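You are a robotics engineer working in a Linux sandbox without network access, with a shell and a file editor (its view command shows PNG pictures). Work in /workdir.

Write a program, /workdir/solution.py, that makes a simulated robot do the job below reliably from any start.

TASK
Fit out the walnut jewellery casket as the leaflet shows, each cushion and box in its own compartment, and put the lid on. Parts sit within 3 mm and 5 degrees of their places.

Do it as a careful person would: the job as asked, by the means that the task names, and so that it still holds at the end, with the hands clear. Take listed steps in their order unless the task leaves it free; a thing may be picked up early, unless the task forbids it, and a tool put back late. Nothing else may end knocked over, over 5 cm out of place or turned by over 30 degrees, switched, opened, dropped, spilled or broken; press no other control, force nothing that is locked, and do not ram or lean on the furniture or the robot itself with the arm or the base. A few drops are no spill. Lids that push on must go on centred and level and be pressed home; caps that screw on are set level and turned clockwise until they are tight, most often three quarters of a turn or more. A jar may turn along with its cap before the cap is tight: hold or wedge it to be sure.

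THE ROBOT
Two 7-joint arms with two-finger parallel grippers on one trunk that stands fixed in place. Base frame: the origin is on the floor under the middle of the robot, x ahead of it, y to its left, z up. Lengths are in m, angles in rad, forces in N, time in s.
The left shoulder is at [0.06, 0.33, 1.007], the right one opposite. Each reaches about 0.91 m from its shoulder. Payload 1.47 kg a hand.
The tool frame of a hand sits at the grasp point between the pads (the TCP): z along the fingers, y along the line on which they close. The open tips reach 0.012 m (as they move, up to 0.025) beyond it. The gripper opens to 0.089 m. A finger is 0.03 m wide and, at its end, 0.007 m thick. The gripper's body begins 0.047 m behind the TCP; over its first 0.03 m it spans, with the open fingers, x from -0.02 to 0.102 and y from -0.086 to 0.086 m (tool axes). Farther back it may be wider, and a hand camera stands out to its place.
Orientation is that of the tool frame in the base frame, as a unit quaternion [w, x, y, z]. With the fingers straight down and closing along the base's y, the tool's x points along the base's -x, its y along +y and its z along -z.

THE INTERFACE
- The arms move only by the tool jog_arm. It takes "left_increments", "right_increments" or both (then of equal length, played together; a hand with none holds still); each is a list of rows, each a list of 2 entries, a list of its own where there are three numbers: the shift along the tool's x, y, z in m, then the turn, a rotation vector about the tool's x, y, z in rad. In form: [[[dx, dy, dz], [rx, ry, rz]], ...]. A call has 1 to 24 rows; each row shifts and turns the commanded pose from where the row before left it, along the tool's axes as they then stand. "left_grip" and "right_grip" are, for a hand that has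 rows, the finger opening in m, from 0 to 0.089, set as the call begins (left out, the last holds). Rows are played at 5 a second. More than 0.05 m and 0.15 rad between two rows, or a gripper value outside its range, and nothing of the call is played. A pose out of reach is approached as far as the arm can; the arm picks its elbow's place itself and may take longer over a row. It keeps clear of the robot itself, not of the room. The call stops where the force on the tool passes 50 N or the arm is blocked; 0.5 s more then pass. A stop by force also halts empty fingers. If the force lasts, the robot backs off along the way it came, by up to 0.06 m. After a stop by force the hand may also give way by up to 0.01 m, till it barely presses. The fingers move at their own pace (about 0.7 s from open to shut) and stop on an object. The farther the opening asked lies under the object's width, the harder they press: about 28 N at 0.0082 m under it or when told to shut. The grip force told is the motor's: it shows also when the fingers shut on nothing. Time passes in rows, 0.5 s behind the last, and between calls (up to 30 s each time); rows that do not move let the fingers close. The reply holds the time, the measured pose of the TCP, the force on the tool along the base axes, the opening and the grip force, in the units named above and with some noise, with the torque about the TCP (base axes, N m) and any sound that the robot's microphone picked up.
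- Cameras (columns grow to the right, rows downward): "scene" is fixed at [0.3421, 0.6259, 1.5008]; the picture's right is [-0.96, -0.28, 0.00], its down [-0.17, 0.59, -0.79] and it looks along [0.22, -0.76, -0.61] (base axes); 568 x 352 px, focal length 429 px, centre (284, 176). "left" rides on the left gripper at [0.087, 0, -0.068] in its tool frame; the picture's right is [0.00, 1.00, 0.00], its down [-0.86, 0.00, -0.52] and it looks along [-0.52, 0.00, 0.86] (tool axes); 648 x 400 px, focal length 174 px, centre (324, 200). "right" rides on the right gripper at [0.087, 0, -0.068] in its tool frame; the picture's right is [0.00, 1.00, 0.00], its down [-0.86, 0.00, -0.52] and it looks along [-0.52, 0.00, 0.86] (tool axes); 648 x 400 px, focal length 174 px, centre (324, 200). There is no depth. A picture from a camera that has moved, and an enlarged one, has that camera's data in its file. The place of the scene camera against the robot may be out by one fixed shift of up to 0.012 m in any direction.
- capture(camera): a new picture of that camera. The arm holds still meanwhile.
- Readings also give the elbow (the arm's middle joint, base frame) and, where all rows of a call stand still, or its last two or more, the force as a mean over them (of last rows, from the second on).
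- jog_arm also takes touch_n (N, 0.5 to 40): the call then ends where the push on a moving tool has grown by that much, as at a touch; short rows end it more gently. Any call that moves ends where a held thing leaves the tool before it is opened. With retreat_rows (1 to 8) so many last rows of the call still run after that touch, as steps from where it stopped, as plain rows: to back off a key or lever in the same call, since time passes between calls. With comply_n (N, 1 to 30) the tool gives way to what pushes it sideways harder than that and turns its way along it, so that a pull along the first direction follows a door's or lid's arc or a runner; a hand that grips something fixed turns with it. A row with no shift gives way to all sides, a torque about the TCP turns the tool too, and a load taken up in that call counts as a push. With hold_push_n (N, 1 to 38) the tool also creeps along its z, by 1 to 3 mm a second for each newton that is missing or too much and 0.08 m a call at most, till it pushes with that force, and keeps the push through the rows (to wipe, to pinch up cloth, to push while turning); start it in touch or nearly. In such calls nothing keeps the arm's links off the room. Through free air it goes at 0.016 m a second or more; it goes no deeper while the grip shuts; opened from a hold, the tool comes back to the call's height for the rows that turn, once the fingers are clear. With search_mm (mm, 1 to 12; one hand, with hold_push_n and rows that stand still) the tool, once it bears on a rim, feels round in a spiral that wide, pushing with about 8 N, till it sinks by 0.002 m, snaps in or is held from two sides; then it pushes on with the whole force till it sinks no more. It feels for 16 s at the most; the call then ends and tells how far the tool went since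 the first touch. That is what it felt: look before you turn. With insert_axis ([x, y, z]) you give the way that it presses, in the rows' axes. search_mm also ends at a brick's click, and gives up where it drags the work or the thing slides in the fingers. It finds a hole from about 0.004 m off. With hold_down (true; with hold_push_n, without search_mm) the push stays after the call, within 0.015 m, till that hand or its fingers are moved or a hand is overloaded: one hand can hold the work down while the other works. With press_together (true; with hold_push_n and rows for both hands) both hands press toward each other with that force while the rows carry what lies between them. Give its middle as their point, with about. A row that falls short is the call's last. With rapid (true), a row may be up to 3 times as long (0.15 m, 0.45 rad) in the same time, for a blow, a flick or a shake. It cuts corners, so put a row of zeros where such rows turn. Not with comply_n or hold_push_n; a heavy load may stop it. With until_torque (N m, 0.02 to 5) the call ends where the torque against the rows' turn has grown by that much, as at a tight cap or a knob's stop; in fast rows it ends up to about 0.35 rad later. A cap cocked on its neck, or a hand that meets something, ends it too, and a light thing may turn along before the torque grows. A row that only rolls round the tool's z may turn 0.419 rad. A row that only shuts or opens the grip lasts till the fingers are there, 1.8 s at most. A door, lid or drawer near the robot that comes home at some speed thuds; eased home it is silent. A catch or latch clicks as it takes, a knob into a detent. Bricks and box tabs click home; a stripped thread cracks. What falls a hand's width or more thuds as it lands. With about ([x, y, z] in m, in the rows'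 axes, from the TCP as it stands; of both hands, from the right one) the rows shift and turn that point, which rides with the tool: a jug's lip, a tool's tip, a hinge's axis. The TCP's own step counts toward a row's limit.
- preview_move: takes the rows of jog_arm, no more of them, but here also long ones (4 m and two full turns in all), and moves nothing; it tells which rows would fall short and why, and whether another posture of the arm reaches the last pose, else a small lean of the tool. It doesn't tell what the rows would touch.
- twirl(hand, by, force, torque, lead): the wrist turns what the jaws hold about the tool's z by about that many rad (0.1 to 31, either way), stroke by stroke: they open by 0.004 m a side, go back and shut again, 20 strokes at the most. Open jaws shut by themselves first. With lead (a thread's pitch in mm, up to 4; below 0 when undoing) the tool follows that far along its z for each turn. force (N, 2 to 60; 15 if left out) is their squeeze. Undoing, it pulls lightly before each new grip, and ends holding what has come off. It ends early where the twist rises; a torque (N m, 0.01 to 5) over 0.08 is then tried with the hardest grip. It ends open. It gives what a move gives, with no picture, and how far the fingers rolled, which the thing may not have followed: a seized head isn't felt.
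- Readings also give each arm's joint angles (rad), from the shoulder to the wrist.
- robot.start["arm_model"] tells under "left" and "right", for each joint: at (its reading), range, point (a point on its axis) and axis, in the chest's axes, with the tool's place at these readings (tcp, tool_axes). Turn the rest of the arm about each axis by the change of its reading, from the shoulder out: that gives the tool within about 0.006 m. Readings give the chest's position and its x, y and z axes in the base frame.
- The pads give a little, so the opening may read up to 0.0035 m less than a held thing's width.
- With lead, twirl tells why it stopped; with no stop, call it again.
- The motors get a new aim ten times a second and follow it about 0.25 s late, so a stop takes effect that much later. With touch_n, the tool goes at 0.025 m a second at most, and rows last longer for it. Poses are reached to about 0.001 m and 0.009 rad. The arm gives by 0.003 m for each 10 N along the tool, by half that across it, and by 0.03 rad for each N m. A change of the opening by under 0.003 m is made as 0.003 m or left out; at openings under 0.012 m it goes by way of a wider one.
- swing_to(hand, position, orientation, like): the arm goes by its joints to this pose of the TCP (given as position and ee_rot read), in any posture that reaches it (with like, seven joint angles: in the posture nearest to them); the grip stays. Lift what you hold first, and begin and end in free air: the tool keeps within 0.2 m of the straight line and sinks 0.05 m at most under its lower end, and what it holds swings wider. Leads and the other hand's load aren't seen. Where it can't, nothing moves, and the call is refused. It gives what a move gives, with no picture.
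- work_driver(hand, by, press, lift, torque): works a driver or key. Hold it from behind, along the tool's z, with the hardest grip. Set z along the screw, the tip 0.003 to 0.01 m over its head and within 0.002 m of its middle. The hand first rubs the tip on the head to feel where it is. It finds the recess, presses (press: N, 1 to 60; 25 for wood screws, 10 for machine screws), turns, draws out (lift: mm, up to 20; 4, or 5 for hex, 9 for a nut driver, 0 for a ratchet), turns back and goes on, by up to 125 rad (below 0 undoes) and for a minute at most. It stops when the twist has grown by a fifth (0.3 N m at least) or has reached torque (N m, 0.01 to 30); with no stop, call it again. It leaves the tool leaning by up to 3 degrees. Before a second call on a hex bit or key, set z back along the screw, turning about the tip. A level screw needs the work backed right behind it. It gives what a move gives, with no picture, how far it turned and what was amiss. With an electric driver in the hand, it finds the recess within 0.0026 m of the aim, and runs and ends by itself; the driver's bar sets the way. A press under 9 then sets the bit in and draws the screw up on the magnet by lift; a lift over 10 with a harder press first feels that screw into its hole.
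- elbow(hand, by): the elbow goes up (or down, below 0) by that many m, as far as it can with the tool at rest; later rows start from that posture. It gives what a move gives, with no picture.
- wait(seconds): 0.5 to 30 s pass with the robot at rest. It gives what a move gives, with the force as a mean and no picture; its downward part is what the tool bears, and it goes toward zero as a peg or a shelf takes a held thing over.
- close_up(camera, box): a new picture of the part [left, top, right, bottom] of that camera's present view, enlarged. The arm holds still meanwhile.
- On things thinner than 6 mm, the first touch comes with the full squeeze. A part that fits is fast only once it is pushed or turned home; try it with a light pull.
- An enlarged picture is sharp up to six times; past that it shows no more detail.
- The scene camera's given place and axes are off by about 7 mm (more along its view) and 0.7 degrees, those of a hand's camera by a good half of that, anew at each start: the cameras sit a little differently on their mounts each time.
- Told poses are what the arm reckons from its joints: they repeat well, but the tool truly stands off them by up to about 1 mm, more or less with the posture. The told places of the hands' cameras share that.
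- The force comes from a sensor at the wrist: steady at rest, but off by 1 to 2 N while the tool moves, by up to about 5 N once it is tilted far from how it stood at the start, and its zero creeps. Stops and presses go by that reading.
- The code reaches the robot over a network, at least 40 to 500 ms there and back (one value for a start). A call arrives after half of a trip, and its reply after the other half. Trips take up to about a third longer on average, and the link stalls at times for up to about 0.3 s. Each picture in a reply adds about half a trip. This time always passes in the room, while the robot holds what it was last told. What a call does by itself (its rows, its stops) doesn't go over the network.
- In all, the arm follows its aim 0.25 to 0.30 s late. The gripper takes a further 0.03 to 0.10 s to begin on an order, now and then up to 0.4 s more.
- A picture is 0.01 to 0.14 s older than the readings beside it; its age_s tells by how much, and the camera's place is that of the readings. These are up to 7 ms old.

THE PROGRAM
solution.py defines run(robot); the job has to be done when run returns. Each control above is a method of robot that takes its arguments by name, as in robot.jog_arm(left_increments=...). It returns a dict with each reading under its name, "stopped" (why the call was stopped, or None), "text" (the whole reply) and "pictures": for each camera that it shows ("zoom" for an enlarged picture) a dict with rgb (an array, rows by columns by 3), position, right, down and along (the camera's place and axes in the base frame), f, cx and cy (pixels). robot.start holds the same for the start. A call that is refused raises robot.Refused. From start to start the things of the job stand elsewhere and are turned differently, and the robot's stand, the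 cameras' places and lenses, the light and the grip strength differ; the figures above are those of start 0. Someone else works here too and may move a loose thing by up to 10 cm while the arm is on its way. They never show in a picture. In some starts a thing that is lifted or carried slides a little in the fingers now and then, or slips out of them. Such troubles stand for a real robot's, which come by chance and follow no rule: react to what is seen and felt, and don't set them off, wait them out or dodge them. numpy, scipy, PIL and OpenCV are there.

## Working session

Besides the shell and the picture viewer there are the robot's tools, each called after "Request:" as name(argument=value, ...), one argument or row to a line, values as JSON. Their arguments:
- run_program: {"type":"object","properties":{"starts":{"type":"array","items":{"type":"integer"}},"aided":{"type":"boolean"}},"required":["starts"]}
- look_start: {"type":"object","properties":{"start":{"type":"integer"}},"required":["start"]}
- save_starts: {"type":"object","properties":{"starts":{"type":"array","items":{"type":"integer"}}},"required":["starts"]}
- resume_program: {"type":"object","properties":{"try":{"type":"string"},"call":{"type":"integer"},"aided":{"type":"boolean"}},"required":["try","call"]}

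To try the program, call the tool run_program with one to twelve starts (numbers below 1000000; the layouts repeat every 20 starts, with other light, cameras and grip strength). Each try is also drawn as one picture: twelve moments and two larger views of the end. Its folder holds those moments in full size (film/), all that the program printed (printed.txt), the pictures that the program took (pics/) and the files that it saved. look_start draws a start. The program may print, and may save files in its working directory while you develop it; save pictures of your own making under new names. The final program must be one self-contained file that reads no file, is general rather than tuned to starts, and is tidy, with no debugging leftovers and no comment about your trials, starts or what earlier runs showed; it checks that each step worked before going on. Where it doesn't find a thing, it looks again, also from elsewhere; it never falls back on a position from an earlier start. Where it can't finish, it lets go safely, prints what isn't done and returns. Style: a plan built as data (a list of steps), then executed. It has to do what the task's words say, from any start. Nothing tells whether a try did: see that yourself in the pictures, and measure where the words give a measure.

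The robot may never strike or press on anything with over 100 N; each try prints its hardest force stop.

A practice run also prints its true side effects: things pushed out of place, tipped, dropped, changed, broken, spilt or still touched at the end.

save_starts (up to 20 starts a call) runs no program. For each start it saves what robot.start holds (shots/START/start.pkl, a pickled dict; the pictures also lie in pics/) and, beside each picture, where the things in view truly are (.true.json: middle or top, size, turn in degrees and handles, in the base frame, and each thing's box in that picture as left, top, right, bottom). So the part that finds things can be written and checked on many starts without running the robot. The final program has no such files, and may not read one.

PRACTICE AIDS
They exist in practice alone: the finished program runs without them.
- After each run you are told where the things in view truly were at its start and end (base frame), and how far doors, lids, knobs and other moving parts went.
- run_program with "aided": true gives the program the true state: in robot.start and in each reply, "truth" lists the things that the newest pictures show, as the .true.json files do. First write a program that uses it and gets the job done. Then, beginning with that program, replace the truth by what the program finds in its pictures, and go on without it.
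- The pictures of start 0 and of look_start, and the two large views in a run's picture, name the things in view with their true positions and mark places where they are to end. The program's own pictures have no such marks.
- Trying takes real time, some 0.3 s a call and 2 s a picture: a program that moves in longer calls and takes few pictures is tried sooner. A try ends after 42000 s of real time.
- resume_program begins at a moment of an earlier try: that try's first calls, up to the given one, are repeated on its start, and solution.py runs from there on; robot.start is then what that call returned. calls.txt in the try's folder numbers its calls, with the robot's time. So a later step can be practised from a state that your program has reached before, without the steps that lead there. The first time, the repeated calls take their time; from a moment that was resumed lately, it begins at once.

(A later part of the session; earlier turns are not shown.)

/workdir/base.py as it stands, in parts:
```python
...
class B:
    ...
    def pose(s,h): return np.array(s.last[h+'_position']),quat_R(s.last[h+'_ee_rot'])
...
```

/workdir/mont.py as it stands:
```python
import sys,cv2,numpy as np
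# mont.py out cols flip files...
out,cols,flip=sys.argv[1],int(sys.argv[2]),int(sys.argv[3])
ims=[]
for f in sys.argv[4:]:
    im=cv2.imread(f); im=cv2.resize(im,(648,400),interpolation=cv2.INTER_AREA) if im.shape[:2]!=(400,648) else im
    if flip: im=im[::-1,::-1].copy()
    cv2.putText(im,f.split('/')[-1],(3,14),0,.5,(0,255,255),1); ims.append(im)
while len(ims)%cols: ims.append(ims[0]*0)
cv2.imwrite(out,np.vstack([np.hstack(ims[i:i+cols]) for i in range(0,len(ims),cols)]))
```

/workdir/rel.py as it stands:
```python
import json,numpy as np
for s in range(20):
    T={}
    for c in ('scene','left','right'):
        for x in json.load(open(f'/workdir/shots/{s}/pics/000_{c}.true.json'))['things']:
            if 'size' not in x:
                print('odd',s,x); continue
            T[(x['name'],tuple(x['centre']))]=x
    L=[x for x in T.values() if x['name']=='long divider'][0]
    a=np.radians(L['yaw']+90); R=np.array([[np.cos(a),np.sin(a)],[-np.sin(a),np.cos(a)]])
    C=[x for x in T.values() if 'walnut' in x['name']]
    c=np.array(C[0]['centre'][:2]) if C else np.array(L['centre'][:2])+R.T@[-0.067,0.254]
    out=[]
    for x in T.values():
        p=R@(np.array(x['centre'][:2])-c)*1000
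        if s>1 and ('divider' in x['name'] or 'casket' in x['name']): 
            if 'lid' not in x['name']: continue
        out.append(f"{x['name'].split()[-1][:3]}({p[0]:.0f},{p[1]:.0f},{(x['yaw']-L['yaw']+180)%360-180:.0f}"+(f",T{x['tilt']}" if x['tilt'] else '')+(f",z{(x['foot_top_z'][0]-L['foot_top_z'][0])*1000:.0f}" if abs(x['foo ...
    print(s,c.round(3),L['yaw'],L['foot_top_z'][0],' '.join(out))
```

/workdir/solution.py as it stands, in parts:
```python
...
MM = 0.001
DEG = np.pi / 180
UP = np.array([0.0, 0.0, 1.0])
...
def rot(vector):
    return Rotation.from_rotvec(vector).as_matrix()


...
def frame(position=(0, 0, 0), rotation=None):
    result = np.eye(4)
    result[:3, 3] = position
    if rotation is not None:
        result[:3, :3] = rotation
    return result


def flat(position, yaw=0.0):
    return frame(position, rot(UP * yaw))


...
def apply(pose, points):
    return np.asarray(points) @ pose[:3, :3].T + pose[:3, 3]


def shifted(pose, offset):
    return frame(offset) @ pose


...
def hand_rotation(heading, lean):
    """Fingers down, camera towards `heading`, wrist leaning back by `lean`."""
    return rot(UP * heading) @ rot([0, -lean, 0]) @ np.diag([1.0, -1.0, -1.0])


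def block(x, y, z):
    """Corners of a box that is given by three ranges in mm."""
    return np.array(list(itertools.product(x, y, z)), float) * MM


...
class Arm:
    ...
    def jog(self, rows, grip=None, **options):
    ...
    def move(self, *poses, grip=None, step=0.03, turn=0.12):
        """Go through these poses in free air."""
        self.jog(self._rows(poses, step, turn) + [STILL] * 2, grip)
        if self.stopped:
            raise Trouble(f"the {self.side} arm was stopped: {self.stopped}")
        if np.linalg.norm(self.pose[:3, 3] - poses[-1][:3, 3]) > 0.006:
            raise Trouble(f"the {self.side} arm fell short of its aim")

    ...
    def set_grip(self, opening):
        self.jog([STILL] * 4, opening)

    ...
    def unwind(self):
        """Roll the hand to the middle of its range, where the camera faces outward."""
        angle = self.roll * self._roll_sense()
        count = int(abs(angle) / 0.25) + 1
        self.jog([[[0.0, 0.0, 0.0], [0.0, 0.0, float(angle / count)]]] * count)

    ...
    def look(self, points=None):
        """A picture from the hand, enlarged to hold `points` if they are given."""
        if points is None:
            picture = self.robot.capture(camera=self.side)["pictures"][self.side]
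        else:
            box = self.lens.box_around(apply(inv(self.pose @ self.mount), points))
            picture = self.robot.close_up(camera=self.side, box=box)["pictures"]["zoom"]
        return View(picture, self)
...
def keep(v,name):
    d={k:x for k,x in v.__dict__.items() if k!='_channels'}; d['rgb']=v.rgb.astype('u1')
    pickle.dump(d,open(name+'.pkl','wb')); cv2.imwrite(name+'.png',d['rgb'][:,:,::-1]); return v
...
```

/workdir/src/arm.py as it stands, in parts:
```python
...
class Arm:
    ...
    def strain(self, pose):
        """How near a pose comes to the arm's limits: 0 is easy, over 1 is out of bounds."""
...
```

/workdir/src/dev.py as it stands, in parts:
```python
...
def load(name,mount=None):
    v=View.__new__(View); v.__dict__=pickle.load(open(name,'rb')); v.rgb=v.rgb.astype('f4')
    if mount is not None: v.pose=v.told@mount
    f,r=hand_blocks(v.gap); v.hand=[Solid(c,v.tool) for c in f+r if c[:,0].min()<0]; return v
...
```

View /workdir/start0/pics/000_scene.png

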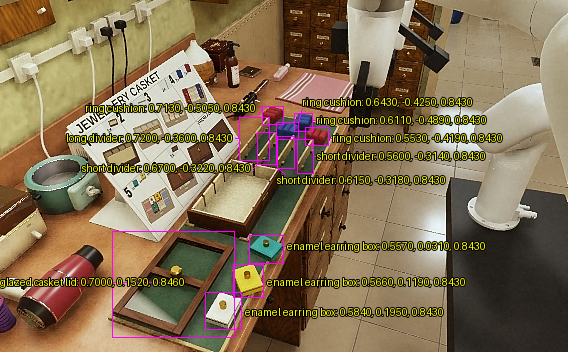

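```bash
cd /workdir && python rel.py; python mont.py v/a.png 2 0 runs/008_start1/{cu0,cu_hand,bx0,bx_hand,lid0,lid_hand}.png; ls runs/004_start1 runs/002_start1; cat runs/005_start1/solution.py | tail -40
```

```text
0 [ 0.671 -0.102] -94.0 0.828 div(67,-254,0) div(14,-220,0) div(-41,-219,0) div(-96,-219,0) cus(-95,-325,0) cus(70,-399,-100) cus(-5,-324,0) cus(-33,-390,94) box(-107,290,90) box(-120,213,132) box(-123,125,-13) lid(11,255,0)
1 [0.627 0.045] -89.0 0.838 div(68,-254,0) div(15,-219,0) div(-40,-220,0) div(-95,-220,0) cus(-95,-325,0) cus(22,-410,46) cus(-5,-325,0) cus(-64,-442,100,T20,z-12) box(-107,319,-67) box(-116,215,145) box(-108,100,90) lid(9,255,0) cas(0,0,0) boa(-25,-30,0,z-12)
2 [0.635 0.038] -86.0 0.836 cus(-114,-3,74) cus(-10,-396,0) cus(-39,-329,74) cus(-80,-440,-178,T36,z-13) box(-116,333,-13) box(-105,237,-149) box(-106,102,90) lid(13,256,0)
3 [0.607 0.105] -84.0 0.837 cus(-96,-325,0) cus(-6,-396,0) cus(-113,-110,103) cus(-97,-397,0) box(-109,263,10) box(-118,165,75) box(-123,81,100) lid(11,255,0)
4 [0.651 0.068] -84.0 0.838 cus(-97,-326,0) cus(13,-425,69) cus(-122,-114,158) cus(-62,-419,167) box(-116,279,-11) box(-106,195,90) box(-121,129,-9) lid(12,254,0)
5 [0.699 0.048] -95.0 0.829 cus(-95,-323,0) cus(18,-436,134,T20,z-13) cus(-5,-324,0) cus(-71,-399,0) box(-109,330,99) box(-124,240,-105) box(-114,-8,105) lid(14,256,0)
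6 [0.628 0.123] -85.0 0.83 cus(-96,-326,0) cus(68,-428,-165) cus(113,-313,-93,T20,z-12) cus(-18,-403,-80) box(-112,381,8,T25,z-13) box(-108,194,90) box(-108,100,90) lid(10,255,0)
7 [0.603 0.151] -86.0 0.834 cus(-94,-325,0) cus(-28,-400,-34) cus(76,-414,143) cus(-114,-421,119) box(-108,290,90) box(-108,195,90) box(-107,100,90) lid(10,256,0)
8 [0.617 0.123] -86.0 0.829 cus(-97,-325,0) cus(98,-428,147,T19,z-13) cus(-7,-325,0) cus(-116,-437,128,T20,z-13) box(-109,358,-174) box(-119,232,161) box(-107,100,90) lid(11,255,0)
9 [ 0.606 -0.019] -96.0 0.83 cus(-95,-326,0) cus(-19,-413,46) cus(111,-407,-121,T15,z-13) cus(-95,-397,0) box(-108,289,90) box(-118,379,158,T23,z-13) box(-108,165,134) lid(10,254,0)
10 [0.714 0.07 ] -96.0 0.824 cus(-94,-325,0) cus(3,-413,165) cus(-3,-334,0) cus(-94,-397,0) box(-114,368,112) box(-116,183,38) box(-107,100,90) lid(10,256,0)
11 [ 0.664 -0.088] -94.0 0.832 cus(-99,-324,0) cus(-25,-413,22) cus(-8,-324,0) cus(-99,-396,0) box(-115,382,58,T18,z-13) box(-121,174,-93) box(-106,101,90) lid(12,255,0)
odd 12 {'name': 'rose face cloth', 'centre': [0.667, -0.578, 0.817], 'corners': [[0.535, -0.682, 0.818], [0.775, -0.715, 0.818], [0.806, -0.478, 0.818], [0.566, -0.445, 0.818]], 'top_z': 0.818, 'own_corners': [[0.775, -0.715, 0.818], [0.806, -0.478, 0.818], [0.566, -0.445, 0.818], [0.535, -0.682, 0.818]], 'lies_open': 1.0, 'box': [387, 263, 494, 352]}
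odd 12 {'name': 'rose face cloth', 'centre': [0.667, -0.578, 0.817], 'corners': [[0.535, -0.682, 0.818], [0.775, -0.715, 0.818], [0.806, -0.478, 0.818], [0.566, -0.445, 0.818]], 'top_z': 0.818, 'own_corners': [[0.775, -0.715, 0.818], [0.806, -0.478, 0.818], [0.566, -0.445, 0.818], [0.535, -0.682, 0.818]], 'lies_open': 1.0, 'box': [19, 206, 149, 270]}
odd 12 {'name': 'rose face cloth', 'centre': [0.667, -0.578, 0.817], 'corners': [[0.535, -0.682, 0.818], [0.775, -0.715, 0.818], [0.806, -0.478, 0.818], [0.566, -0.445, 0.818]], 'top_z': 0.818, 'own_corners': [[0.775, -0.715, 0.818], [0.806, -0.478, 0.818], [0.566, -0.445, 0.818], [0.535, -0.682, 0.818]], 'lies_open': 1.0, 'box': [299, 223, 393, 286]}
12 [0.697 0.069] -91.0 0.827 cus(-96,-324,0) cus(-22,-438,115,T20,z-13) cus(-6,-324,0) cus(-97,-396,0) box(-111,341,30) box(-104,196,90) box(-104,101,90) lid(14,256,0)
odd 13 {'name': 'roller drawer', 'centre': [0.616, -0.278, 0.708], 'handles': [[0.483, -0.283, 0.707]], 'moves': 'slides', 'axis': [-1.0, -0.04, 0.0], 'now': 0.0, 'shut_open': [0.0, 0.24], 'box': [293, 274, 338, 352]}
odd 13 {'name': 'roller drawer', 'centre': [0.616, -0.278, 0.708], 'handles': [[0.483, -0.283, 0.707]], 'moves': 'slides', 'axis': [-1.0, -0.04, 0.0], 'now': 0.0, 'shut_open': [0.0, 0.24], 'box': [127, 172, 244, 187]}
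odd 13 {'name': 'roller drawer', 'centre': [0.616, -0.278, 0.708], 'handles': [[0.483, -0.283, 0.707]], 'moves': 'slides', 'axis': [-1.0, -0.04, 0.0], 'now': 0.0, 'shut_open': [0.0, 0.24], 'box': [245, 161, 357, 176]}
13 [0.613 0.06 ] -88.0 0.841 cus(-106,-357,-176) cus(-23,-405,108) cus(74,-437,48,T21,z-13) cus(-99,-419,-176) box(-122,273,73) box(-111,358,88) box(-119,-102,-81) lid(10,255,0)
14 [0.634 0.066] -95.0 0.834 cus(-20,-428,88) cus(71,-438,-139,T20,z-13) cus(-4,-326,0) cus(-80,-445,-90,T19,z-13) box(-115,332,-99) box(-62,175,-10) box(-107,99,90) lid(23,338,-5)
15 [0.606 0.095] -85.0 0.828 cus(-82,-336,178) cus(47,-443,-15,T21,z-13) cus(-8,-325,0) cus(-101,-421,95) box(-105,291,90) box(-124,207,113) box(-107,101,90) lid(12,255,0)
odd 16 {'name': 'roller drawer', 'centre': [0.569, -0.281, 0.695], 'handles': [[0.437, -0.267, 0.694]], 'moves': 'slides', 'axis': [-0.99, 0.1, 0.0], 'now': 0.0, 'shut_open': [0.0, 0.24]}
odd 16 {'name': 'roller drawer', 'centre': [0.569, -0.281, 0.695], 'handles': [[0.437, -0.267, 0.694]], 'moves': 'slides', 'axis': [-0.99, 0.1, 0.0], 'now': 0.0, 'shut_open': [0.0, 0.24], 'box': [135, 152, 253, 170]}
odd 16 {'name': 'roller drawer', 'centre': [0.569, -0.281, 0.695], 'handles': [[0.437, -0.267, 0.694]], 'moves': 'slides', 'axis': [-0.99, 0.1, 0.0], 'now': 0.0, 'shut_open': [0.0, 0.24], 'box': [259, 145, 366, 159]}
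16 [0.615 0.053] -96.0 0.828 cus(-96,-325,0) cus(59,-413,42) cus(-6,-324,0) cus(-86,-415,-149) box(-108,315,-4) box(-107,218,54) box(-109,-104,89) lid(10,255,0)
17 [0.668 0.121] -89.0 0.839 cus(-118,-365,113) cus(73,-425,142) cus(-8,-325,0) cus(-117,-449,-4,T21,z-13) box(-112,189,-11) box(-109,388,-96,T17,z-12) box(-120,4,-151) lid(12,255,0)
18 [0.653 0.088] -96.0 0.839 cus(-98,-325,0) cus(-20,-449,-9,T18,z-13) cus(25,-350,81) cus(-97,-396,0) box(-116,330,-92) box(-120,123,-89) box(-125,45,174) lid(11,255,0)
19 [0.631 0.009] -96.0 0.824 cus(-94,-326,0) cus(105,-411,-50,T18,z-12) cus(-4,-325,0) cus(18,-408,123) box(-114,377,66,T21,z-12) box(-109,239,87) box(-119,2,-97) lid(9,255,0)
runs/002_start1:
c1.pkl
c1.png
c2.pkl
c2.png
c3.pkl
c3.png
c4.pkl
c4.png
c5.pkl
c5.png
c6.pkl
c6.png
calls.txt
film
film.png
pics
printed.txt
solution.py
z_casket.pkl
z_casket.png
z_cush.pkl
z_cush.png
z_div.pkl
z_div.png
z_leaf.pkl
z_leaf.png
z_leaf1.pkl
z_leaf1.png
z_lid.pkl
z_lid.png
z_scene_casket.pkl
z_scene_casket.png
z_scene_cush.pkl
z_scene_cush.png
z_scene_div.pkl
z_scene_div.png

runs/004_start1:
calls.txt
film
film.png
g0.pkl
g0.png
g1.pkl
g1.png
g1z.pkl
g1z.png
g2z.pkl
g2z.png
pics
printed.txt
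solution.py
v0.pkl
v0.png
v0_0.pkl
v0_0.png
v0_1.pkl
v0_1.png
v0_2.pkl
v0_2.png
v0_state.pkl
v1.pkl
v1.png
v1_0.pkl
v1_0.png
v1_1.pkl
v1_1.png
v1_2.pkl
v1_2.png
v1_3.pkl
v1_3.png
v1_state.pkl
v2.pkl
v2.png
v2_0.pkl
v2_0.png
v2_1.pkl
v2_1.png
v2_state.pkl
v3.pkl
v3.png
v3_0.pkl
v3_0.png
v3_1.pkl
v3_1.png
v3_2.pkl
v3_2.png
v3_state.pkl
v4.pkl
v4.png
v4_0.pkl
v4_0.png
v4_1.pkl
v4_1.png
v4_2.pkl
v4_2.png
v4_state.pkl
v5.pkl
v5.png
v5_0.pkl
v5_0.png
v5_1.pkl
v5_1.png
v5_2.pkl
v5_2.png
v5_state.pkl
v6.pkl
v6.png
v6_0.pkl
v6_0.png
v6_1.pkl
v6_1.png
v6_state.pkl
        a.move(at((20,0,85),0,25))
        for g in (.089,.05,.015):
            a.set_grip(g); keep(a.look(apply(a.pose,block((-18,18),(-g*500-12,g*500+12),(-10,28)))),f'{a.side}_fin{int(g*1000)}')
        a.move(at((-20,0,120),0,25),frame([.4,.33*s,1.05],hand_rotation(0,.3)),grip=.089)
    # touch the mat with several leans
    for l in (0,15,30,45):
        R.move(at((-112,-30,60),90,l),grip=.043); R.move(at((-112,-30,36),90,l)); f0=R.force
        R.feel(at((-112,-30,15),90,l),3); show(R,f'touch{l}'); R.rest(); print('   ',R.pose[2,3]-C[2,3],R.force-f0)
        R.move(at((-112,-30,60),90,l))
    R.move(at((-112,-30,120),90,30))
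    def nose(p,h,l,gap):
        T=at(p,h,l); return T@frame([0.012 if l else 0,0,-tip_length(gap)])
    # cushion
    T=nose((-95,-325,17),0,0)
    R.move(shifted(T,UP*.07),grip=.065); keep(R.look(apply(C,block((-140,-50),(-370,-280),(0,30)))),'cu0')
    R.move(T,step=.01); R.set_grip(.035); show(R,'cushion'); R.move(shifted(T,UP*.1),step=.01); show(R)
    held=block((-40,40),(-40,40),(0,50))
    keep(R.look(apply(R.pose,held)),'cu_hand')
    R.move(frame([.5,-.08,1.0],hand_rotation(0,0)))
    L.move(frame([.5,.1,.91],hand_rotation(-90*DEG,100*DEG)))
    keep(L.look(apply(R.pose,held)),'cu_s0')
    R.move(frame([.5,-.08,1.0],hand_rotation(-90*DEG,0)))
    keep(L.look(apply(R.pose,held)),'cu_s1')
    R.move(shifted(T,UP*.07)); R.move(T,step=.01); R.set_grip(.065); R.move(shifted(T,UP*.1))
    L.move(frame([.45,.25,1.0],hand_rotation(0,0)))
    for nm,T,g,held in (('bx',nose((-108,100,22),-90,0,.012),.005,held),('lid',nose((9,255,24),0,0,.02),.008,block((-75,75),(-110,110),(0,55)))):
        L.move(shifted(T,UP*.07),grip=.04); keep(L.look(apply(T,held)),nm+'0')
        L.move(T,step=.01); L.set_grip(g); show(L,nm); L.move(shifted(T,UP*.1),step=.01); show(L)
        keep(L.look(apply(L.pose,held)),nm+'_hand')
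        L.move(frame([.5,.12,1.0],hand_rotation(0,0)))
        R.move(frame([.5,-.1,1.0],hand_rotation(90*DEG,50*DEG)),frame([.5,-.1,.91],hand_rotation(90*DEG,100*DEG)))
        keep(R.look(apply(L.pose,held)),nm+'_s0')
        L.move(frame([.5,.12,1.0],hand_rotation(90*DEG,0)))
        keep(R.look(apply(L.pose,held)),nm+'_s1')
        if nm=='lid':
            keep(R.look(apply(L.pose,block((-71,-71),(90,110),(30,45)))),nm+'_s2')
            L.move(frame([.5,.12,1.1],hand_rotation(90*DEG,0)))
            keep(R.look(apply(L.pose,held)),nm+'_s3')
        R.move(frame([.45,-.25,1.0],hand_rotation(90*DEG,50*DEG)))
        L.move(shifted(T,UP*.1)); L.move(T,step=.01); L.set_grip(.04); L.move(shifted(T,UP*.1))
```

View /workdir/v/a.png

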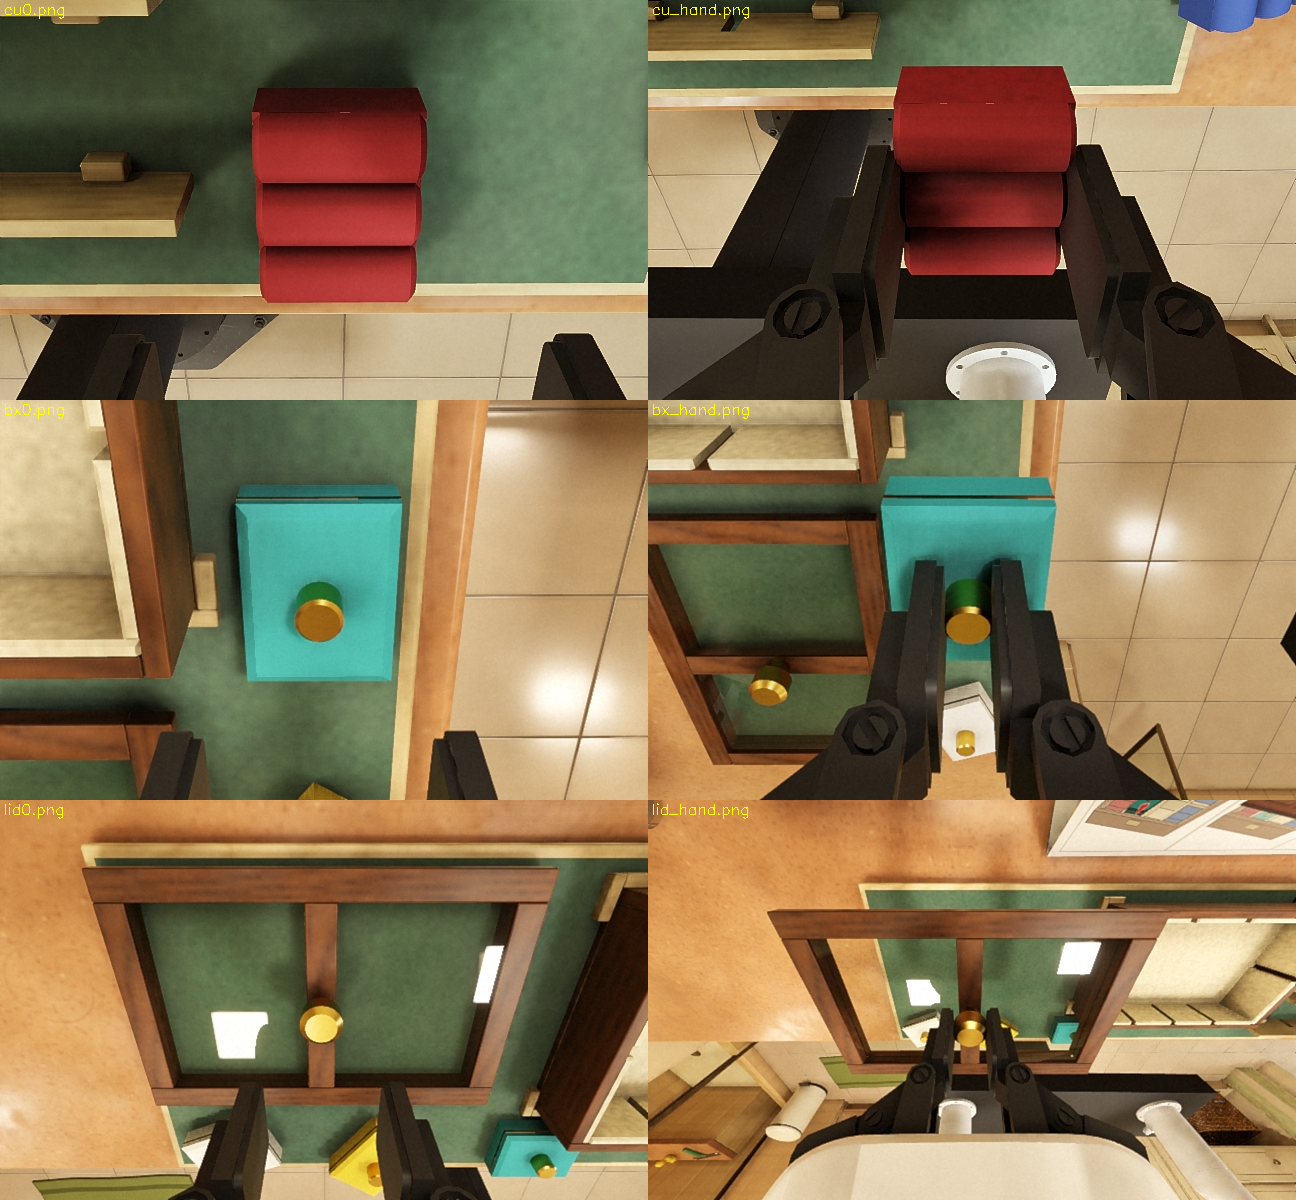

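```bash
cd /workdir && grep -n "def run" -A16 runs/005_start1/solution.py; python -c "
import pickle
for s in range(20):
    d=pickle.load(open(f'shots/{s}/start.pkl','rb')); print(s,d['left_position'],d['right_position'],d['left_ee_rot'],d['right_ee_rot'],d['left_joint angles'][6],d['right_joint angles'][6])
"
```

```text
279:def run(robot):
280-    L,R=Arm(robot,'left'),Arm(robot,'right')
281-    C=flat([.6272,.0452,.838],1.3*DEG)
282-    def at(p,h,l): return C@frame(np.array(p)*MM,hand_rotation(h*DEG,l*DEG))
283-    for a,s in ((L,1),(R,-1)):
284-        a.move(frame([.38,.3*s,1.1],a.pose[:3,:3])) if 0 else a.jog([[(a.pose[:3,:3].T@(np.array([.38,.27*s,1.1])-a.pose[:3,3])/10).tolist(),[0,0,0]]]*10)
285-        a.unwind(); show(a)
286-    cas=apply(C,block((-75,75),(-112,112),(0,44)))
287-    for a,s in ((L,1),(R,-1)):
288-        for i,(p,h,l) in enumerate((((-50,0,110),0,30),((-20,40*s,110),-80*s,30),((-40,0*s,110),40*s,30),((-100,40*s,110),-20*s,5),((-50,0,110),-20*s,55))):
289-            a.move(at(p,h,l)); show(a); keep(a.look(cas),f'{a.side}_cal{i}')
290-        a.move(at((20,0,85),0,25))
291-        for g in (.089,.05,.015):
292-            a.set_grip(g); keep(a.look(apply(a.pose,block((-18,18),(-g*500-12,g*500+12),(-10,28)))),f'{a.side}_fin{int(g*1000)}')
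293-        a.move(at((-20,0,120),0,25),frame([.4,.33*s,1.05],hand_rotation(0,.3)),grip=.089)
294-    # touch the mat with several leans
295-    for l in (0,15,30,45):
0 [0.3914, 0.0058, 1.1846] [0.3798, -0.3805, 1.0969] [0.0, 0.0, 1.0, 0.0] [0.0, 0.0, 1.0, 0.0] -2.365 2.649
1 [0.3681, 0.1334, 1.0951] [0.3284, -0.2131, 1.1288] [0.0, 0.0, 1.0, 0.0] [0.0, 0.0, 1.0, 0.0] -2.487 -2.367
2 [0.3842, 0.0751, 1.1159] [0.354, -0.1672, 1.1806] [0.0, -0.001, 1.0, 0.0] [0.0, -0.001, 1.0, 0.0] -2.466 -2.44
3 [0.3699, 0.128, 1.117] [0.3651, -0.1414, 1.1514] [0.0, 0.001, 1.0, 0.001] [0.0, 0.0, 1.0, 0.0] -2.396 -2.44
4 [0.3497, 0.1761, 1.1517] [0.3518, -0.1712, 1.1128] [0.0, 0.0, 1.0, 0.0] [0.0, -0.001, 1.0, 0.0] -2.468 -2.403
5 [0.3665, 0.1382, 1.1619] [0.3254, -0.2177, 1.17] [0.0, 0.0, 1.0, 0.0] [0.0, 0.0, 1.0, 0.0] -2.51 -2.386
6 [0.3556, 0.1637, 1.1675] [0.3465, -0.1824, 1.1054] [0.0, 0.001, 1.0, 0.0] [-0.001, 0.002, 1.0, 0.0] -2.477 -2.431
7 [0.3458, 0.1839, 1.1635] [0.3561, -0.1634, 1.1115] [0.0, 0.001, 1.0, 0.0] [0.0, 0.0, 1.0, 0.0] -2.426 -2.412
8 [0.3672, 0.1369, 1.1468] [0.3717, -0.1228, 1.1461] [0.0, 0.0, 1.0, -0.001] [-0.001, 0.0, 1.0, -0.001] -2.407 -2.454
9 [0.3777, 0.1033, 1.1695] [0.3557, -0.2962, 1.1391] [-0.001, -0.003, 1.0, -0.001] [0.0, 0.001, 1.0, 0.0] -2.445 -2.559
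10 [0.3609, 0.1499, 1.1434] [0.3405, -0.1936, 1.1396] [0.0, 0.003, 1.0, 0.0] [0.0, 0.0, 1.0, 0.0] -2.37 -2.381
11 [0.3897, 0.0399, 1.0811] [0.3617, -0.3695, 1.167] [0.001, 0.0, 1.0, 0.001] [0.002, -0.002, 1.0, 0.0] -2.423 2.655
12 [0.3628, 0.1475, 1.1594] [0.3316, -0.6243, 1.1066] [-0.001, 0.001, 1.0, 0.001] [0.0, 0.0, 1.0, 0.0] -2.398 2.391
13 [0.3642, 0.1447, 1.1174] [0.409, -0.216, 1.0915] [0.0, 0.0, 1.0, 0.0] [0.001, 0.0, 1.0, -0.003] -2.402 -2.473
14 [0.3733, 0.1186, 1.1394] [0.3564, -0.1624, 1.1556] [0.0, 0.0, 1.0, 0.0] [0.0, 0.0, 1.0, 0.0] -2.398 -2.41
15 [0.353, 0.1697, 1.153] [0.3448, -0.1861, 1.1296] [-0.001, -0.001, 1.0, -0.001] [0.0, 0.001, 1.0, 0.001] -2.424 -2.431
16 [0.3716, 0.1239, 1.1409] [0.4018, -0.2306, 1.0987] [0.0, 0.0, 1.0, 0.0] [0.0, 0.0, 1.0, 0.0] -2.478 -2.32
17 [0.3609, 0.1513, 1.1577] [0.355, -0.1644, 1.1954] [0.0, -0.001, 1.0, 0.0] [0.0, -0.001, 1.0, 0.0] -2.473 -2.414
18 [0.373, 0.1208, 1.1404] [0.3969, -0.2386, 1.1118] [0.001, -0.001, 1.0, 0.0] [0.0, 0.001, 1.0, -0.001] -2.485 -2.342
19 [0.3878, 0.0558, 1.0747] [0.3467, -0.1818, 1.1547] [0.001, 0.0, 1.0, 0.0] [0.0, 0.0, 1.0, 0.0] -2.431 -2.393
```

```bash
cd /workdir && cat > exp.py <<'E'
def run(robot):
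    L,R=Arm(robot,'left'),Arm(robot,'right')
    def cam(a,p,Rm): return frame(p,Rm)@frame(-a.mount[:3,3])
    for a,s in ((L,1),(R,-1)):
        a.jog([[(a.pose[:3,:3].T@(np.array([.36,.36*s,1.1])-a.pose[:3,3])/12).tolist(),[0,0,0]]]*12)
        a.unwind()
    R.move(cam(R,[.57,.0,1.12],hand_rotation(0,25*DEG))); keep(R.look(),'first')
    T=robot.capture(camera='right')['truth']
    d=[t for t in T+robot.start['truth'] if t['name']=='long divider'][0]
    C=flat([*d['centre'][:2],d['foot_top_z'][0]],(d['yaw']+90)*DEG)@frame([-.067,.254,0])
    def at(p,h,l): return C@frame(np.array(p)*MM,hand_rotation(h*DEG,l*DEG))
    cas=apply(C,block((-80,80),(-118,118),(0,44)))
    keep(R.look(cas),'first_z')
    for a,s in ((R,-1),(L,1)):
        a.move(C@cam(a,[-.04,0,.26],hand_rotation(0,25*DEG))); keep(a.look(apply(C,block((-190,170),(-380,380),(0,)))),f'{a.side}_mid')
        for i,(p,h,l) in enumerate((((-50,0*s,110),35*s,30),((-100,40*s,110),-20*s,8),((-20,40*s,110),-80*s,30))):
            try:
                P=at(p,h,l); a.move(P); keep(a.look(cas),f'{a.side}_cal{i}')
                if a.strain(P)>1: print('strain',a.side,i,a.strain(P))
            except Trouble as e: print(e,i,a.strain(P))
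        a.move(at((0,-10*s,85),-60*s,30))
        for g in (.06,.015):
            a.set_grip(g); keep(a.look(apply(a.pose,block((-18,18),(-g*500-12,g*500+12),(-10,28)))),f'{a.side}_fin{int(g*1000)}')
        a.move(shifted(a.pose,UP*.05),C@cam(a,[-.11,.33*s,.26],rot([-20*DEG*s,0,0])@hand_rotation(0,30*DEG)),grip=.089)
        keep(a.look(),f'{a.side}_out'); keep(a.look(cas),f'{a.side}_outc')
        keep(a.look(apply(C,block((-190,170),(s*110,s*540),(0,)))),f'{a.side}_outz')
        T+=robot.capture(camera=a.side)['truth']
    pickle.dump((C,T,{a.side:a.told_mount for a in (L,R)},{k:v for k,v in robot.start.items()}),open('truth.pkl','wb'))
E
cat src/{geo,parts,view,fit,arm,dev}.py exp.py > solution.py
```

```text
(no output)
```

Request:
run_program(
  starts=[0,2,6,10,13,14,17,19],
  aided=true,
)

```text
start 0: the program ran to its end; ended at 62 s after 44 calls; force stops 0; side effects: none; picture: runs/009_start0/film.png
truly, at the start (base frame, m): long divider middle [0.72, -0.36, 0.843], turned -94.0 degrees; short divider middle [0.67, -0.322, 0.843], turned -94.0 degrees; short divider middle [0.615, -0.318, 0.843], turned -94.0 degrees; short divider middle [0.56, -0.314, 0.843], turned -94.0 degrees; ring cushion middle [0.553, -0.419, 0.843], turned -94.0 degrees; ring cushion middle [0.713, -0.505, 0.843], turned 166.0 degrees; ring cushion middle [0.643, -0.425, 0.843], turned -94.0 degrees; ring cushion middle [0.611, -0.489, 0.843], turned 0.0 degrees; enamel earring box middle [0.584, 0.195, 0.843], turned -4.0 degrees; enamel earring box middle [0.566, 0.119, 0.843], turned 38.0 degrees; enamel earring box middle [0.557, 0.031, 0.843], turned -107.0 degrees; glazed casket lid middle [0.7, 0.152, 0.846], turned -94.0 degrees
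truly, at the end (base frame, m): long divider middle [0.72, -0.36, 0.843], turned -94.0 degrees; short divider middle [0.67, -0.322, 0.843], turned -94.0 degrees; short divider middle [0.615, -0.318, 0.843], turned -94.0 degrees; short divider middle [0.56, -0.314, 0.843], turned -94.0 degrees; ring cushion middle [0.553, -0.419, 0.843], turned -94.0 degrees; ring cushion middle [0.713, -0.505, 0.843], turned 166.0 degrees; ring cushion middle [0.643, -0.425, 0.843], turned -94.0 degrees; ring cushion middle [0.611, -0.489, 0.843], turned 0.0 degrees; enamel earring box middle [0.584, 0.195, 0.843], turned -4.0 degrees; enamel earring box middle [0.566, 0.119, 0.843], turned 38.0 degrees; enamel earring box middle [0.557, 0.031, 0.843], turned -107.0 degrees; glazed casket lid middle [0.7, 0.152, 0.846], turned -94.0 degrees; roller drawer middle [0.637, -0.437, 0.694], slid to 0.0 (shut 0.0, open 0.24); wide middle drawer middle [0.671, 0.064, 0.713], slid to 0.0 (shut 0.0, open 0.24); casket work board middle [0.645, -0.13, 0.827], turned -94.0 degrees; walnut jewellery casket middle [0.671, -0.101, 0.85], turned -94.0 degrees
truly, parts that move: wide middle drawer slides from 0 (shut) to 240 (open) mm: 0 at the start, 0 to 0 on the way, 0 at the end; roller drawer slides from 0 (shut) to 240 (open) mm: 0 at the start, 0 to 0 on the way, 0 at the end

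start 2: the program ran to its end; ended at 67 s after 44 calls; force stops 0; side effects: none; picture: runs/009_start2/film.png
truly, at the start (base frame, m): long divider middle [0.716, -0.212, 0.851], turned -86.0 degrees; short divider middle [0.662, -0.18, 0.851], turned -86.0 degrees; short divider middle [0.607, -0.184, 0.851], turned -86.0 degrees; short divider middle [0.552, -0.187, 0.851], turned -86.0 degrees; ring cushion middle [0.521, 0.027, 0.851], turned -12.0 degrees; ring cushion middle [0.653, -0.358, 0.851], turned -86.0 degrees; ring cushion middle [0.619, -0.293, 0.851], turned -12.0 degrees; ring cushion middle [0.586, -0.406, 0.848], turned 96.0 degrees; enamel earring box middle [0.496, 0.362, 0.852], turned -99.0 degrees; enamel earring box middle [0.514, 0.267, 0.852], turned 125.0 degrees; enamel earring box middle [0.522, 0.132, 0.852], turned 4.0 degrees; glazed casket lid middle [0.63, 0.294, 0.854], turned -86.0 degrees; walnut jewellery casket middle [0.635, 0.038, 0.858], turned -86.0 degrees; casket work board middle [0.613, 0.007, 0.835], turned -86.0 degrees
truly, at the end (base frame, m): long divider middle [0.716, -0.212, 0.851], turned -86.0 degrees; short divider middle [0.662, -0.18, 0.851], turned -86.0 degrees; short divider middle [0.607, -0.184, 0.851], turned -86.0 degrees; short divider middle [0.552, -0.187, 0.851], turned -86.0 degrees; ring cushion middle [0.521, 0.027, 0.851], turned -12.0 degrees; ring cushion middle [0.653, -0.358, 0.851], turned -86.0 degrees; ring cushion middle [0.619, -0.293, 0.851], turned -12.0 degrees; ring cushion middle [0.586, -0.406, 0.848], turned 96.0 degrees; enamel earring box middle [0.496, 0.362, 0.852], turned -99.0 degrees; enamel earring box middle [0.514, 0.267,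 0.852], turned 125.0 degrees; enamel earring box middle [0.522, 0.132, 0.852], turned 4.0 degrees; glazed casket lid middle [0.63, 0.294, 0.854], turned -86.0 degrees; roller drawer middle [0.645, -0.299, 0.703], slid to 0.0 (shut 0.0, open 0.24); casket work board middle [0.613, 0.007, 0.835], turned -86.0 degrees; walnut jewellery casket middle [0.635, 0.038, 0.858], turned -86.0 degrees; curling wand switch middle [0.839, -0.36, 0.869], turned to -0.0 degrees (shut 0.0, open 50.0)
truly, parts that move: wide middle drawer slides from 0 (shut) to 240 (open) mm: 0 at the start, 0 to 0 on the way, 0 at the end; roller drawer slides from 0 (shut) to 240 (open) mm: 0 at the start, 0 to 0 on the way, 0 at the end; curling wand switch turns from 0 (shut) to 50 (open) degrees: -0 at the start, -0 to -0 on the way, -0 at the end

start 6: the program ran to its end; ended at 63 s after 44 calls; force stops 0; side effects: none; picture: runs/009_start6/film.png
truly, at the start (base frame, m): long divider middle [0.716, -0.125, 0.845], turned -85.0 degrees; short divider middle [0.661, -0.095, 0.845], turned -85.0 degrees; short divider middle [0.607, -0.1, 0.845], turned -85.0 degrees; short divider middle [0.552, -0.105, 0.845], turned -85.0 degrees; ring cushion middle [0.561, -0.21, 0.845], turned -85.0 degrees; ring cushion middle [0.733, -0.297, 0.845], turned 110.0 degrees; ring cushion middle [0.768, -0.179, 0.839], turned -178.0 degrees; ring cushion middle [0.645, -0.28, 0.845], turned -165.0 degrees; enamel earring box middle [0.483, 0.493, 0.842], turned -77.0 degrees; enamel earring box middle [0.503, 0.307, 0.846], turned 5.0 degrees; enamel earring box middle [0.512, 0.213, 0.846], turned 5.0 degrees; glazed casket lid middle [0.616, 0.378, 0.848], turned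 -85.0 degrees; walnut jewellery casket middle [0.628, 0.123, 0.852], turned -85.0 degrees; casket work board middle [0.606, 0.091, 0.829], turned -85.0 degrees
truly, at the end (base frame, m): long divider middle [0.716, -0.125, 0.845], turned -85.0 degrees; short divider middle [0.661, -0.095, 0.845], turned -85.0 degrees; short divider middle [0.607, -0.1, 0.845], turned -85.0 degrees; short divider middle [0.552, -0.105, 0.845], turned -85.0 degrees; ring cushion middle [0.561, -0.21, 0.845], turned -85.0 degrees; ring cushion middle [0.733, -0.297, 0.845], turned 110.0 degrees; ring cushion middle [0.768, -0.179, 0.839], turned -178.0 degrees; ring cushion middle [0.645, -0.28, 0.845], turned -165.0 degrees; enamel earring box middle [0.483, 0.493, 0.842], turned -77.0 degrees; enamel earring box middle [0.503, 0.307, 0.846], turned 5.0 degrees; enamel earring box middle [0.512, 0.213, 0.846], turned 5.0 degrees; glazed casket lid middle [0.616, 0.378, 0.848], turned -85.0 degrees; casket work board middle [0.606, 0.091, 0.829], turned -85.0 degrees; walnut jewellery casket middle [0.628, 0.123, 0.852], turned -85.0 degrees; curling wand switch middle [0.843, -0.269, 0.863], turned to -0.0 degrees (shut 0.0, open 50.0); hair dryer middle [0.835, 0.493, 0.854], turned -85.0 degrees
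truly, parts that move: roller drawer slides from 0 (shut) to 240 (open) mm: 0 at the start, 0 to 0 on the way, 0 at the end; wide middle drawer slides from 0 (shut) to 240 (open) mm: 0 at the start, 0 to 0 on the way, 0 at the end; curling wand switch turns from 0 (shut) to 50 (open) degrees: -0 at the start, -0 to -0 on the way, -0 at the end

start 10: the program ran to its end; ended at 70 s after 44 calls; force stops 0; side effects: none; picture: runs/009_start10/film.png
truly, at the start (base frame, m): long divider middle [0.754, -0.19, 0.839], turned -96.0 degrees; short divider middle [0.706, -0.15, 0.839], turned -96.0 degrees; short divider middle [0.651, -0.145, 0.839], turned -96.0 degrees; short divider middle [0.596, -0.139, 0.839], turned -96.0 degrees; ring cushion middle [0.586, -0.244, 0.839], turned -96.0 degrees; ring cushion middle [0.674, -0.341, 0.839], turned 69.0 degrees; ring cushion middle [0.676, -0.262, 0.839], turned -96.0 degrees; ring cushion middle [0.579, -0.315, 0.839], turned -96.0 degrees; enamel earring box middle [0.639, 0.448, 0.839], turned 16.0 degrees; enamel earring box middle [0.618, 0.264, 0.839], turned -58.0 degrees; enamel earring box middle [0.618, 0.18, 0.839], turned -6.0 degrees; glazed casket lid middle [0.751, 0.323, 0.842], turned -96.0 degrees
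truly, at the end (base frame, m): long divider middle [0.754, -0.19, 0.839], turned -96.0 degrees; short divider middle [0.706, -0.15, 0.839], turned -96.0 degrees; short divider middle [0.651, -0.145, 0.839], turned -96.0 degrees; short divider middle [0.596, -0.139, 0.839], turned -96.0 degrees; ring cushion middle [0.586, -0.244, 0.839], turned -96.0 degrees; ring cushion middle [0.674, -0.341, 0.839], turned 69.0 degrees; ring cushion middle [0.676, -0.262, 0.839], turned -96.0 degrees; ring cushion middle [0.579, -0.315, 0.839], turned -96.0 degrees; enamel earring box middle [0.639, 0.448, 0.839], turned 16.0 degrees; enamel earring box middle [0.618, 0.264, 0.839], turned -58.0 degrees; enamel earring box middle [0.618, 0.18, 0.839], turned -6.0 degrees; glazed casket lid middle [0.751, 0.323, 0.842], turned -96.0 degrees; roller drawer middle [0.669, -0.265, 0.69], slid to 0.0 (shut 0.0, open 0.24); wide middle drawer middle [0.719, 0.235, 0.708], slid to 0.0 (shut 0.0, open 0.24); casket work board middle [0.687, 0.043, 0.822], turned -96.0 degrees; walnut jewellery casket middle [0.714, 0.07, 0.846], turned -96.0 degrees
truly, parts that move: wide middle drawer slides from 0 (shut) to 240 (open) mm: 0 at the start, 0 to 0 on the way, 0 at the end; roller drawer slides from 0 (shut) to 240 (open) mm: 0 at the start, 0 to 0 on the way, 0 at the end
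strain right 0 1.091058418446277

start 13: the program ran to its end; ended at 62 s after 44 calls; force stops 0; side effects: none; picture: runs/009_start13/film.png
truly, at the start (base frame, m): long divider middle [0.69, -0.192, 0.856], turned -88.0 degrees; short divider middle [0.636, -0.159, 0.856], turned -88.0 degrees; short divider middle [0.581, -0.162, 0.856], turned -88.0 degrees; short divider middle [0.526, -0.164, 0.856], turned -88.0 degrees; ring cushion middle [0.52, -0.3, 0.856], turned 96.0 degrees; ring cushion middle [0.604, -0.346, 0.856], turned 20.0 degrees; ring cushion middle [0.702, -0.374, 0.855], turned -40.0 degrees; ring cushion middle [0.529, -0.362, 0.856], turned 96.0 degrees; enamel earring box middle [0.482, 0.329, 0.857], turned -15.0 degrees; enamel earring box middle [0.49, 0.414, 0.857], turned 0.0 degrees; enamel earring box middle [0.498, -0.046, 0.857], turned -169.0 degrees; glazed casket lid middle [0.614, 0.315, 0.859], turned -88.0 degrees; walnut jewellery casket middle [0.613, 0.06, 0.863], turned -88.0 degrees; casket work board middle [0.591, 0.029, 0.84], turned -88.0 degrees; roller drawer middle [0.616, -0.278, 0.708], slid to 0.0 (shut 0.0, open 0.24)
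truly, at the end (base frame, m): long divider middle [0.69, -0.192, 0.856], turned -88.0 degrees; short divider middle [0.636, -0.159, 0.856], turned -88.0 degrees; short divider middle [0.581, -0.162, 0.856], turned -88.0 degrees; short divider middle [0.526, -0.164, 0.856], turned -88.0 degrees; ring cushion middle [0.52, -0.3, 0.856], turned 96.0 degrees; ring cushion middle [0.604, -0.346, 0.856], turned 20.0 degrees; ring cushion middle [0.702, -0.374, 0.855], turned -40.0 degrees; ring cushion middle [0.529, -0.362, 0.856], turned 96.0 degrees; enamel earring box middle [0.482, 0.329, 0.857], turned -15.0 degrees; enamel earring box middle [0.49, 0.414, 0.857], turned 0.0 degrees; enamel earring box middle [0.498, -0.046, 0.857], turned -169.0 degrees; glazed casket lid middle [0.614, 0.315, 0.859], turned -88.0 degrees; roller drawer middle [0.616, -0.278, 0.708], slid to 0.0 (shut 0.0, open 0.24); casket work board middle [0.591, 0.029, 0.84], turned -88.0 degrees; walnut jewellery casket middle [0.613, 0.06, 0.863], turned -88.0 degrees; curling wand switch middle [0.809, -0.343, 0.874], turned to -0.0 degrees (shut 0.0, open 50.0)
truly, parts that move: roller drawer slides from 0 (shut) to 240 (open) mm: 0 at the start, 0 to 0 on the way, 0 at the end; wide middle drawer slides from 0 (shut) to 240 (open) mm: 0 at the start, 0 to 0 on the way, 0 at the end; curling wand switch turns from 0 (shut) to 50 (open) degrees: -0 at the start, -0 to -0 on the way, -0 at the end

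start 14: the program ran to its end; ended at 60 s after 44 calls; force stops 0; side effects: none; picture: runs/009_start14/film.png
truly, at the start (base frame, m): long divider middle [0.679, -0.194, 0.849], turned -95.0 degrees; short divider middle [0.63, -0.155, 0.849], turned -95.0 degrees; short divider middle [0.576, -0.15, 0.849], turned -95.0 degrees; short divider middle [0.521, -0.146, 0.849], turned -95.0 degrees; ring cushion middle [0.577, -0.359, 0.848], turned -7.0 degrees; ring cushion middle [0.667, -0.377, 0.846], turned 126.0 degrees; ring cushion middle [0.602, -0.258, 0.848], turned -95.0 degrees; ring cushion middle [0.516, -0.37, 0.844], turned 175.0 degrees; enamel earring box middle [0.548, 0.407, 0.849], turned 166.0 degrees; enamel earring box middle [0.588, 0.246, 0.849], turned -105.0 degrees; enamel earring box middle [0.536, 0.174, 0.849], turned -5.0 degrees; glazed casket lid middle [0.686, 0.401, 0.852], turned -100.0 degrees; walnut jewellery casket middle [0.634, 0.066, 0.856], turned -95.0 degrees; casket work board middle [0.608, 0.038, 0.832], turned -95.0 degrees
truly, at the end (base frame, m): long divider middle [0.679, -0.194, 0.849], turned -95.0 degrees; short divider middle [0.63, -0.155, 0.849], turned -95.0 degrees; short divider middle [0.576, -0.15, 0.849], turned -95.0 degrees; short divider middle [0.521, -0.146, 0.849], turned -95.0 degrees; ring cushion middle [0.577, -0.359, 0.848], turned -7.0 degrees; ring cushion middle [0.667, -0.377, 0.846], turned 126.0 degrees; ring cushion middle [0.602, -0.258, 0.848], turned -95.0 degrees; ring cushion middle [0.516, -0.37, 0.844], turned 175.0 degrees; enamel earring box middle [0.548, 0.407, 0.849], turned 166.0 degrees; enamel earring box middle [0.588, 0.246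, 0.849], turned -105.0 degrees; enamel earring box middle [0.536, 0.174, 0.849], turned -5.0 degrees; glazed casket lid middle [0.686, 0.401, 0.852], turned -100.0 degrees; roller drawer middle [0.596, -0.27, 0.7], slid to 0.0 (shut 0.0, open 0.24); wide middle drawer middle [0.636, 0.231, 0.718], slid to 0.0 (shut 0.0, open 0.24); casket work board middle [0.608, 0.038, 0.832], turned -95.0 degrees; walnut jewellery casket middle [0.634, 0.066, 0.856], turned -95.0 degrees
truly, parts that move: wide middle drawer slides from 0 (shut) to 240 (open) mm: 0 at the start, 0 to 0 on the way, 0 at the end; roller drawer slides from 0 (shut) to 240 (open) mm: 0 at the start, 0 to 0 on the way, 0 at the end; curling wand switch turns from 0 (shut) to 50 (open) degrees: -0 at the start, -0 to -0 on the way, -0 at the end

start 17: the program ran to its end; ended at 64 s after 44 calls; force stops 0; side effects: none; picture: runs/009_start17/film.png
truly, at the start (base frame, m): long divider middle [0.737, -0.133, 0.854], turned -89.0 degrees; short divider middle [0.685, -0.099, 0.854], turned -89.0 degrees; short divider middle [0.63, -0.099, 0.854], turned -89.0 degrees; short divider middle [0.575, -0.1, 0.854], turned -89.0 degrees; ring cushion middle [0.556, -0.246, 0.854], turned 24.0 degrees; ring cushion middle [0.748, -0.303, 0.854], turned 53.0 degrees; ring cushion middle [0.666, -0.204, 0.854], turned -89.0 degrees; ring cushion middle [0.559, -0.33, 0.848], turned -93.0 degrees; enamel earring box middle [0.553, 0.308, 0.854], turned -100.0 degrees; enamel earring box middle [0.552, 0.507, 0.85], turned 175.0 degrees; enamel earring box middle [0.548, 0.123, 0.854], turned 120.0 degrees; glazed casket lid middle [0.676, 0.376, 0.857], turned -89.0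 degrees; walnut jewellery casket middle [0.668, 0.121, 0.861], turned -89.0 degrees; casket work board middle [0.645, 0.091, 0.838], turned -89.0 degrees
truly, at the end (base frame, m): long divider middle [0.737, -0.133, 0.854], turned -89.0 degrees; short divider middle [0.685, -0.099, 0.854], turned -89.0 degrees; short divider middle [0.63, -0.099, 0.854], turned -89.0 degrees; short divider middle [0.575, -0.1, 0.854], turned -89.0 degrees; ring cushion middle [0.556, -0.246, 0.854], turned 24.0 degrees; ring cushion middle [0.748, -0.303, 0.854], turned 53.0 degrees; ring cushion middle [0.666, -0.204, 0.854], turned -89.0 degrees; ring cushion middle [0.559, -0.33, 0.848], turned -93.0 degrees; enamel earring box middle [0.553, 0.308, 0.854], turned -100.0 degrees; enamel earring box middle [0.552, 0.507, 0.85], turned 175.0 degrees; enamel earring box middle [0.548, 0.123, 0.854], turned 120.0 degrees; glazed casket lid middle [0.676, 0.376, 0.857], turned -89.0 degrees; roller drawer middle [0.661, -0.216, 0.705], slid to 0.0 (shut 0.0, open 0.24); wide middle drawer middle [0.655, 0.286, 0.724], slid to 0.0 (shut 0.0, open 0.24); casket work board middle [0.645, 0.091, 0.838], turned -89.0 degrees; walnut jewellery casket middle [0.668, 0.121, 0.861], turned -89.0 degrees
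truly, parts that move: roller drawer slides from 0 (shut) to 240 (open) mm: 0 at the start, 0 to 0 on the way, 0 at the end; wide middle drawer slides from 0 (shut) to 240 (open) mm: 0 at the start, 0 to 0 on the way, 0 at the end

start 19: the program ran to its end; ended at 65 s after 44 calls; force stops 0; side effects: none; picture: runs/009_start19/film.png
truly, at the start (base frame, m): long divider middle [0.671, -0.251, 0.839], turned -96.0 degrees; short divider middle [0.623, -0.211, 0.839], turned -96.0 degrees; short divider middle [0.568, -0.206, 0.839], turned -96.0 degrees; short divider middle [0.514, -0.2, 0.839], turned -96.0 degrees; ring cushion middle [0.503, -0.305, 0.839], turned -96.0 degrees; ring cushion middle [0.692, -0.411, 0.836], turned -146.0 degrees; ring cushion middle [0.593, -0.314, 0.839], turned -96.0 degrees; ring cushion middle [0.606, -0.399, 0.839], turned 27.0 degrees; enamel earring box middle [0.557, 0.396, 0.838], turned -30.0 degrees; enamel earring box middle [0.548, 0.258, 0.84], turned -9.0 degrees; enamel earring box middle [0.513, 0.023, 0.84], turned 167.0 degrees; glazed casket lid middle [0.667, 0.262, 0.842], turned -96.0 degrees; walnut jewellery casket middle [0.631, 0.009, 0.846], turned -96.0 degrees; casket work board middle [0.604, -0.018, 0.823], turned -96.0 degrees
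truly, at the end (base frame, m): long divider middle [0.671, -0.251, 0.839], turned -96.0 degrees; short divider middle [0.623, -0.211, 0.839], turned -96.0 degrees; short divider middle [0.568, -0.206, 0.839], turned -96.0 degrees; short divider middle [0.514, -0.2, 0.839], turned -96.0 degrees; ring cushion middle [0.503, -0.305, 0.839], turned -96.0 degrees; ring cushion middle [0.692, -0.411, 0.836], turned -146.0 degrees; ring cushion middle [0.593, -0.314, 0.839], turned -96.0 degrees; ring cushion middle [0.606, -0.399, 0.839], turned 27.0 degrees; enamel earring box middle [0.557, 0.396, 0.838], turned -30.0 degrees; enamel earring box middle [0.548, 0.258, 0.84], turned -9.0 degrees; enamel earring box middle [0.513, 0.023, 0.84], turned 167.0 degrees; glazed casket lid middle [0.667, 0.262, 0.842], turned -96.0 degrees; roller drawer middle [0.587, -0.326, 0.691], slid to 0.0 (shut 0.0, open 0.24); casket work board middle [0.604, -0.018, 0.823], turned -96.0 degrees; walnut jewellery casket middle [0.631, 0.009, 0.846], turned -96.0 degrees; curling wand switch middle [0.769, -0.416, 0.857], turned to -0.0 degrees (shut 0.0, open 50.0)
truly, parts that move: wide middle drawer slides from 0 (shut) to 240 (open) mm: 0 at the start, 0 to 0 on the way, 0 at the end; roller drawer slides from 0 (shut) to 240 (open) mm: 0 at the start, 0 to 0 on the way, 0 at the end; curling wand switch turns from 0 (shut) to 50 (open) degrees: -0 at the start, -0 to -0 on the way, -0 at the end
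```

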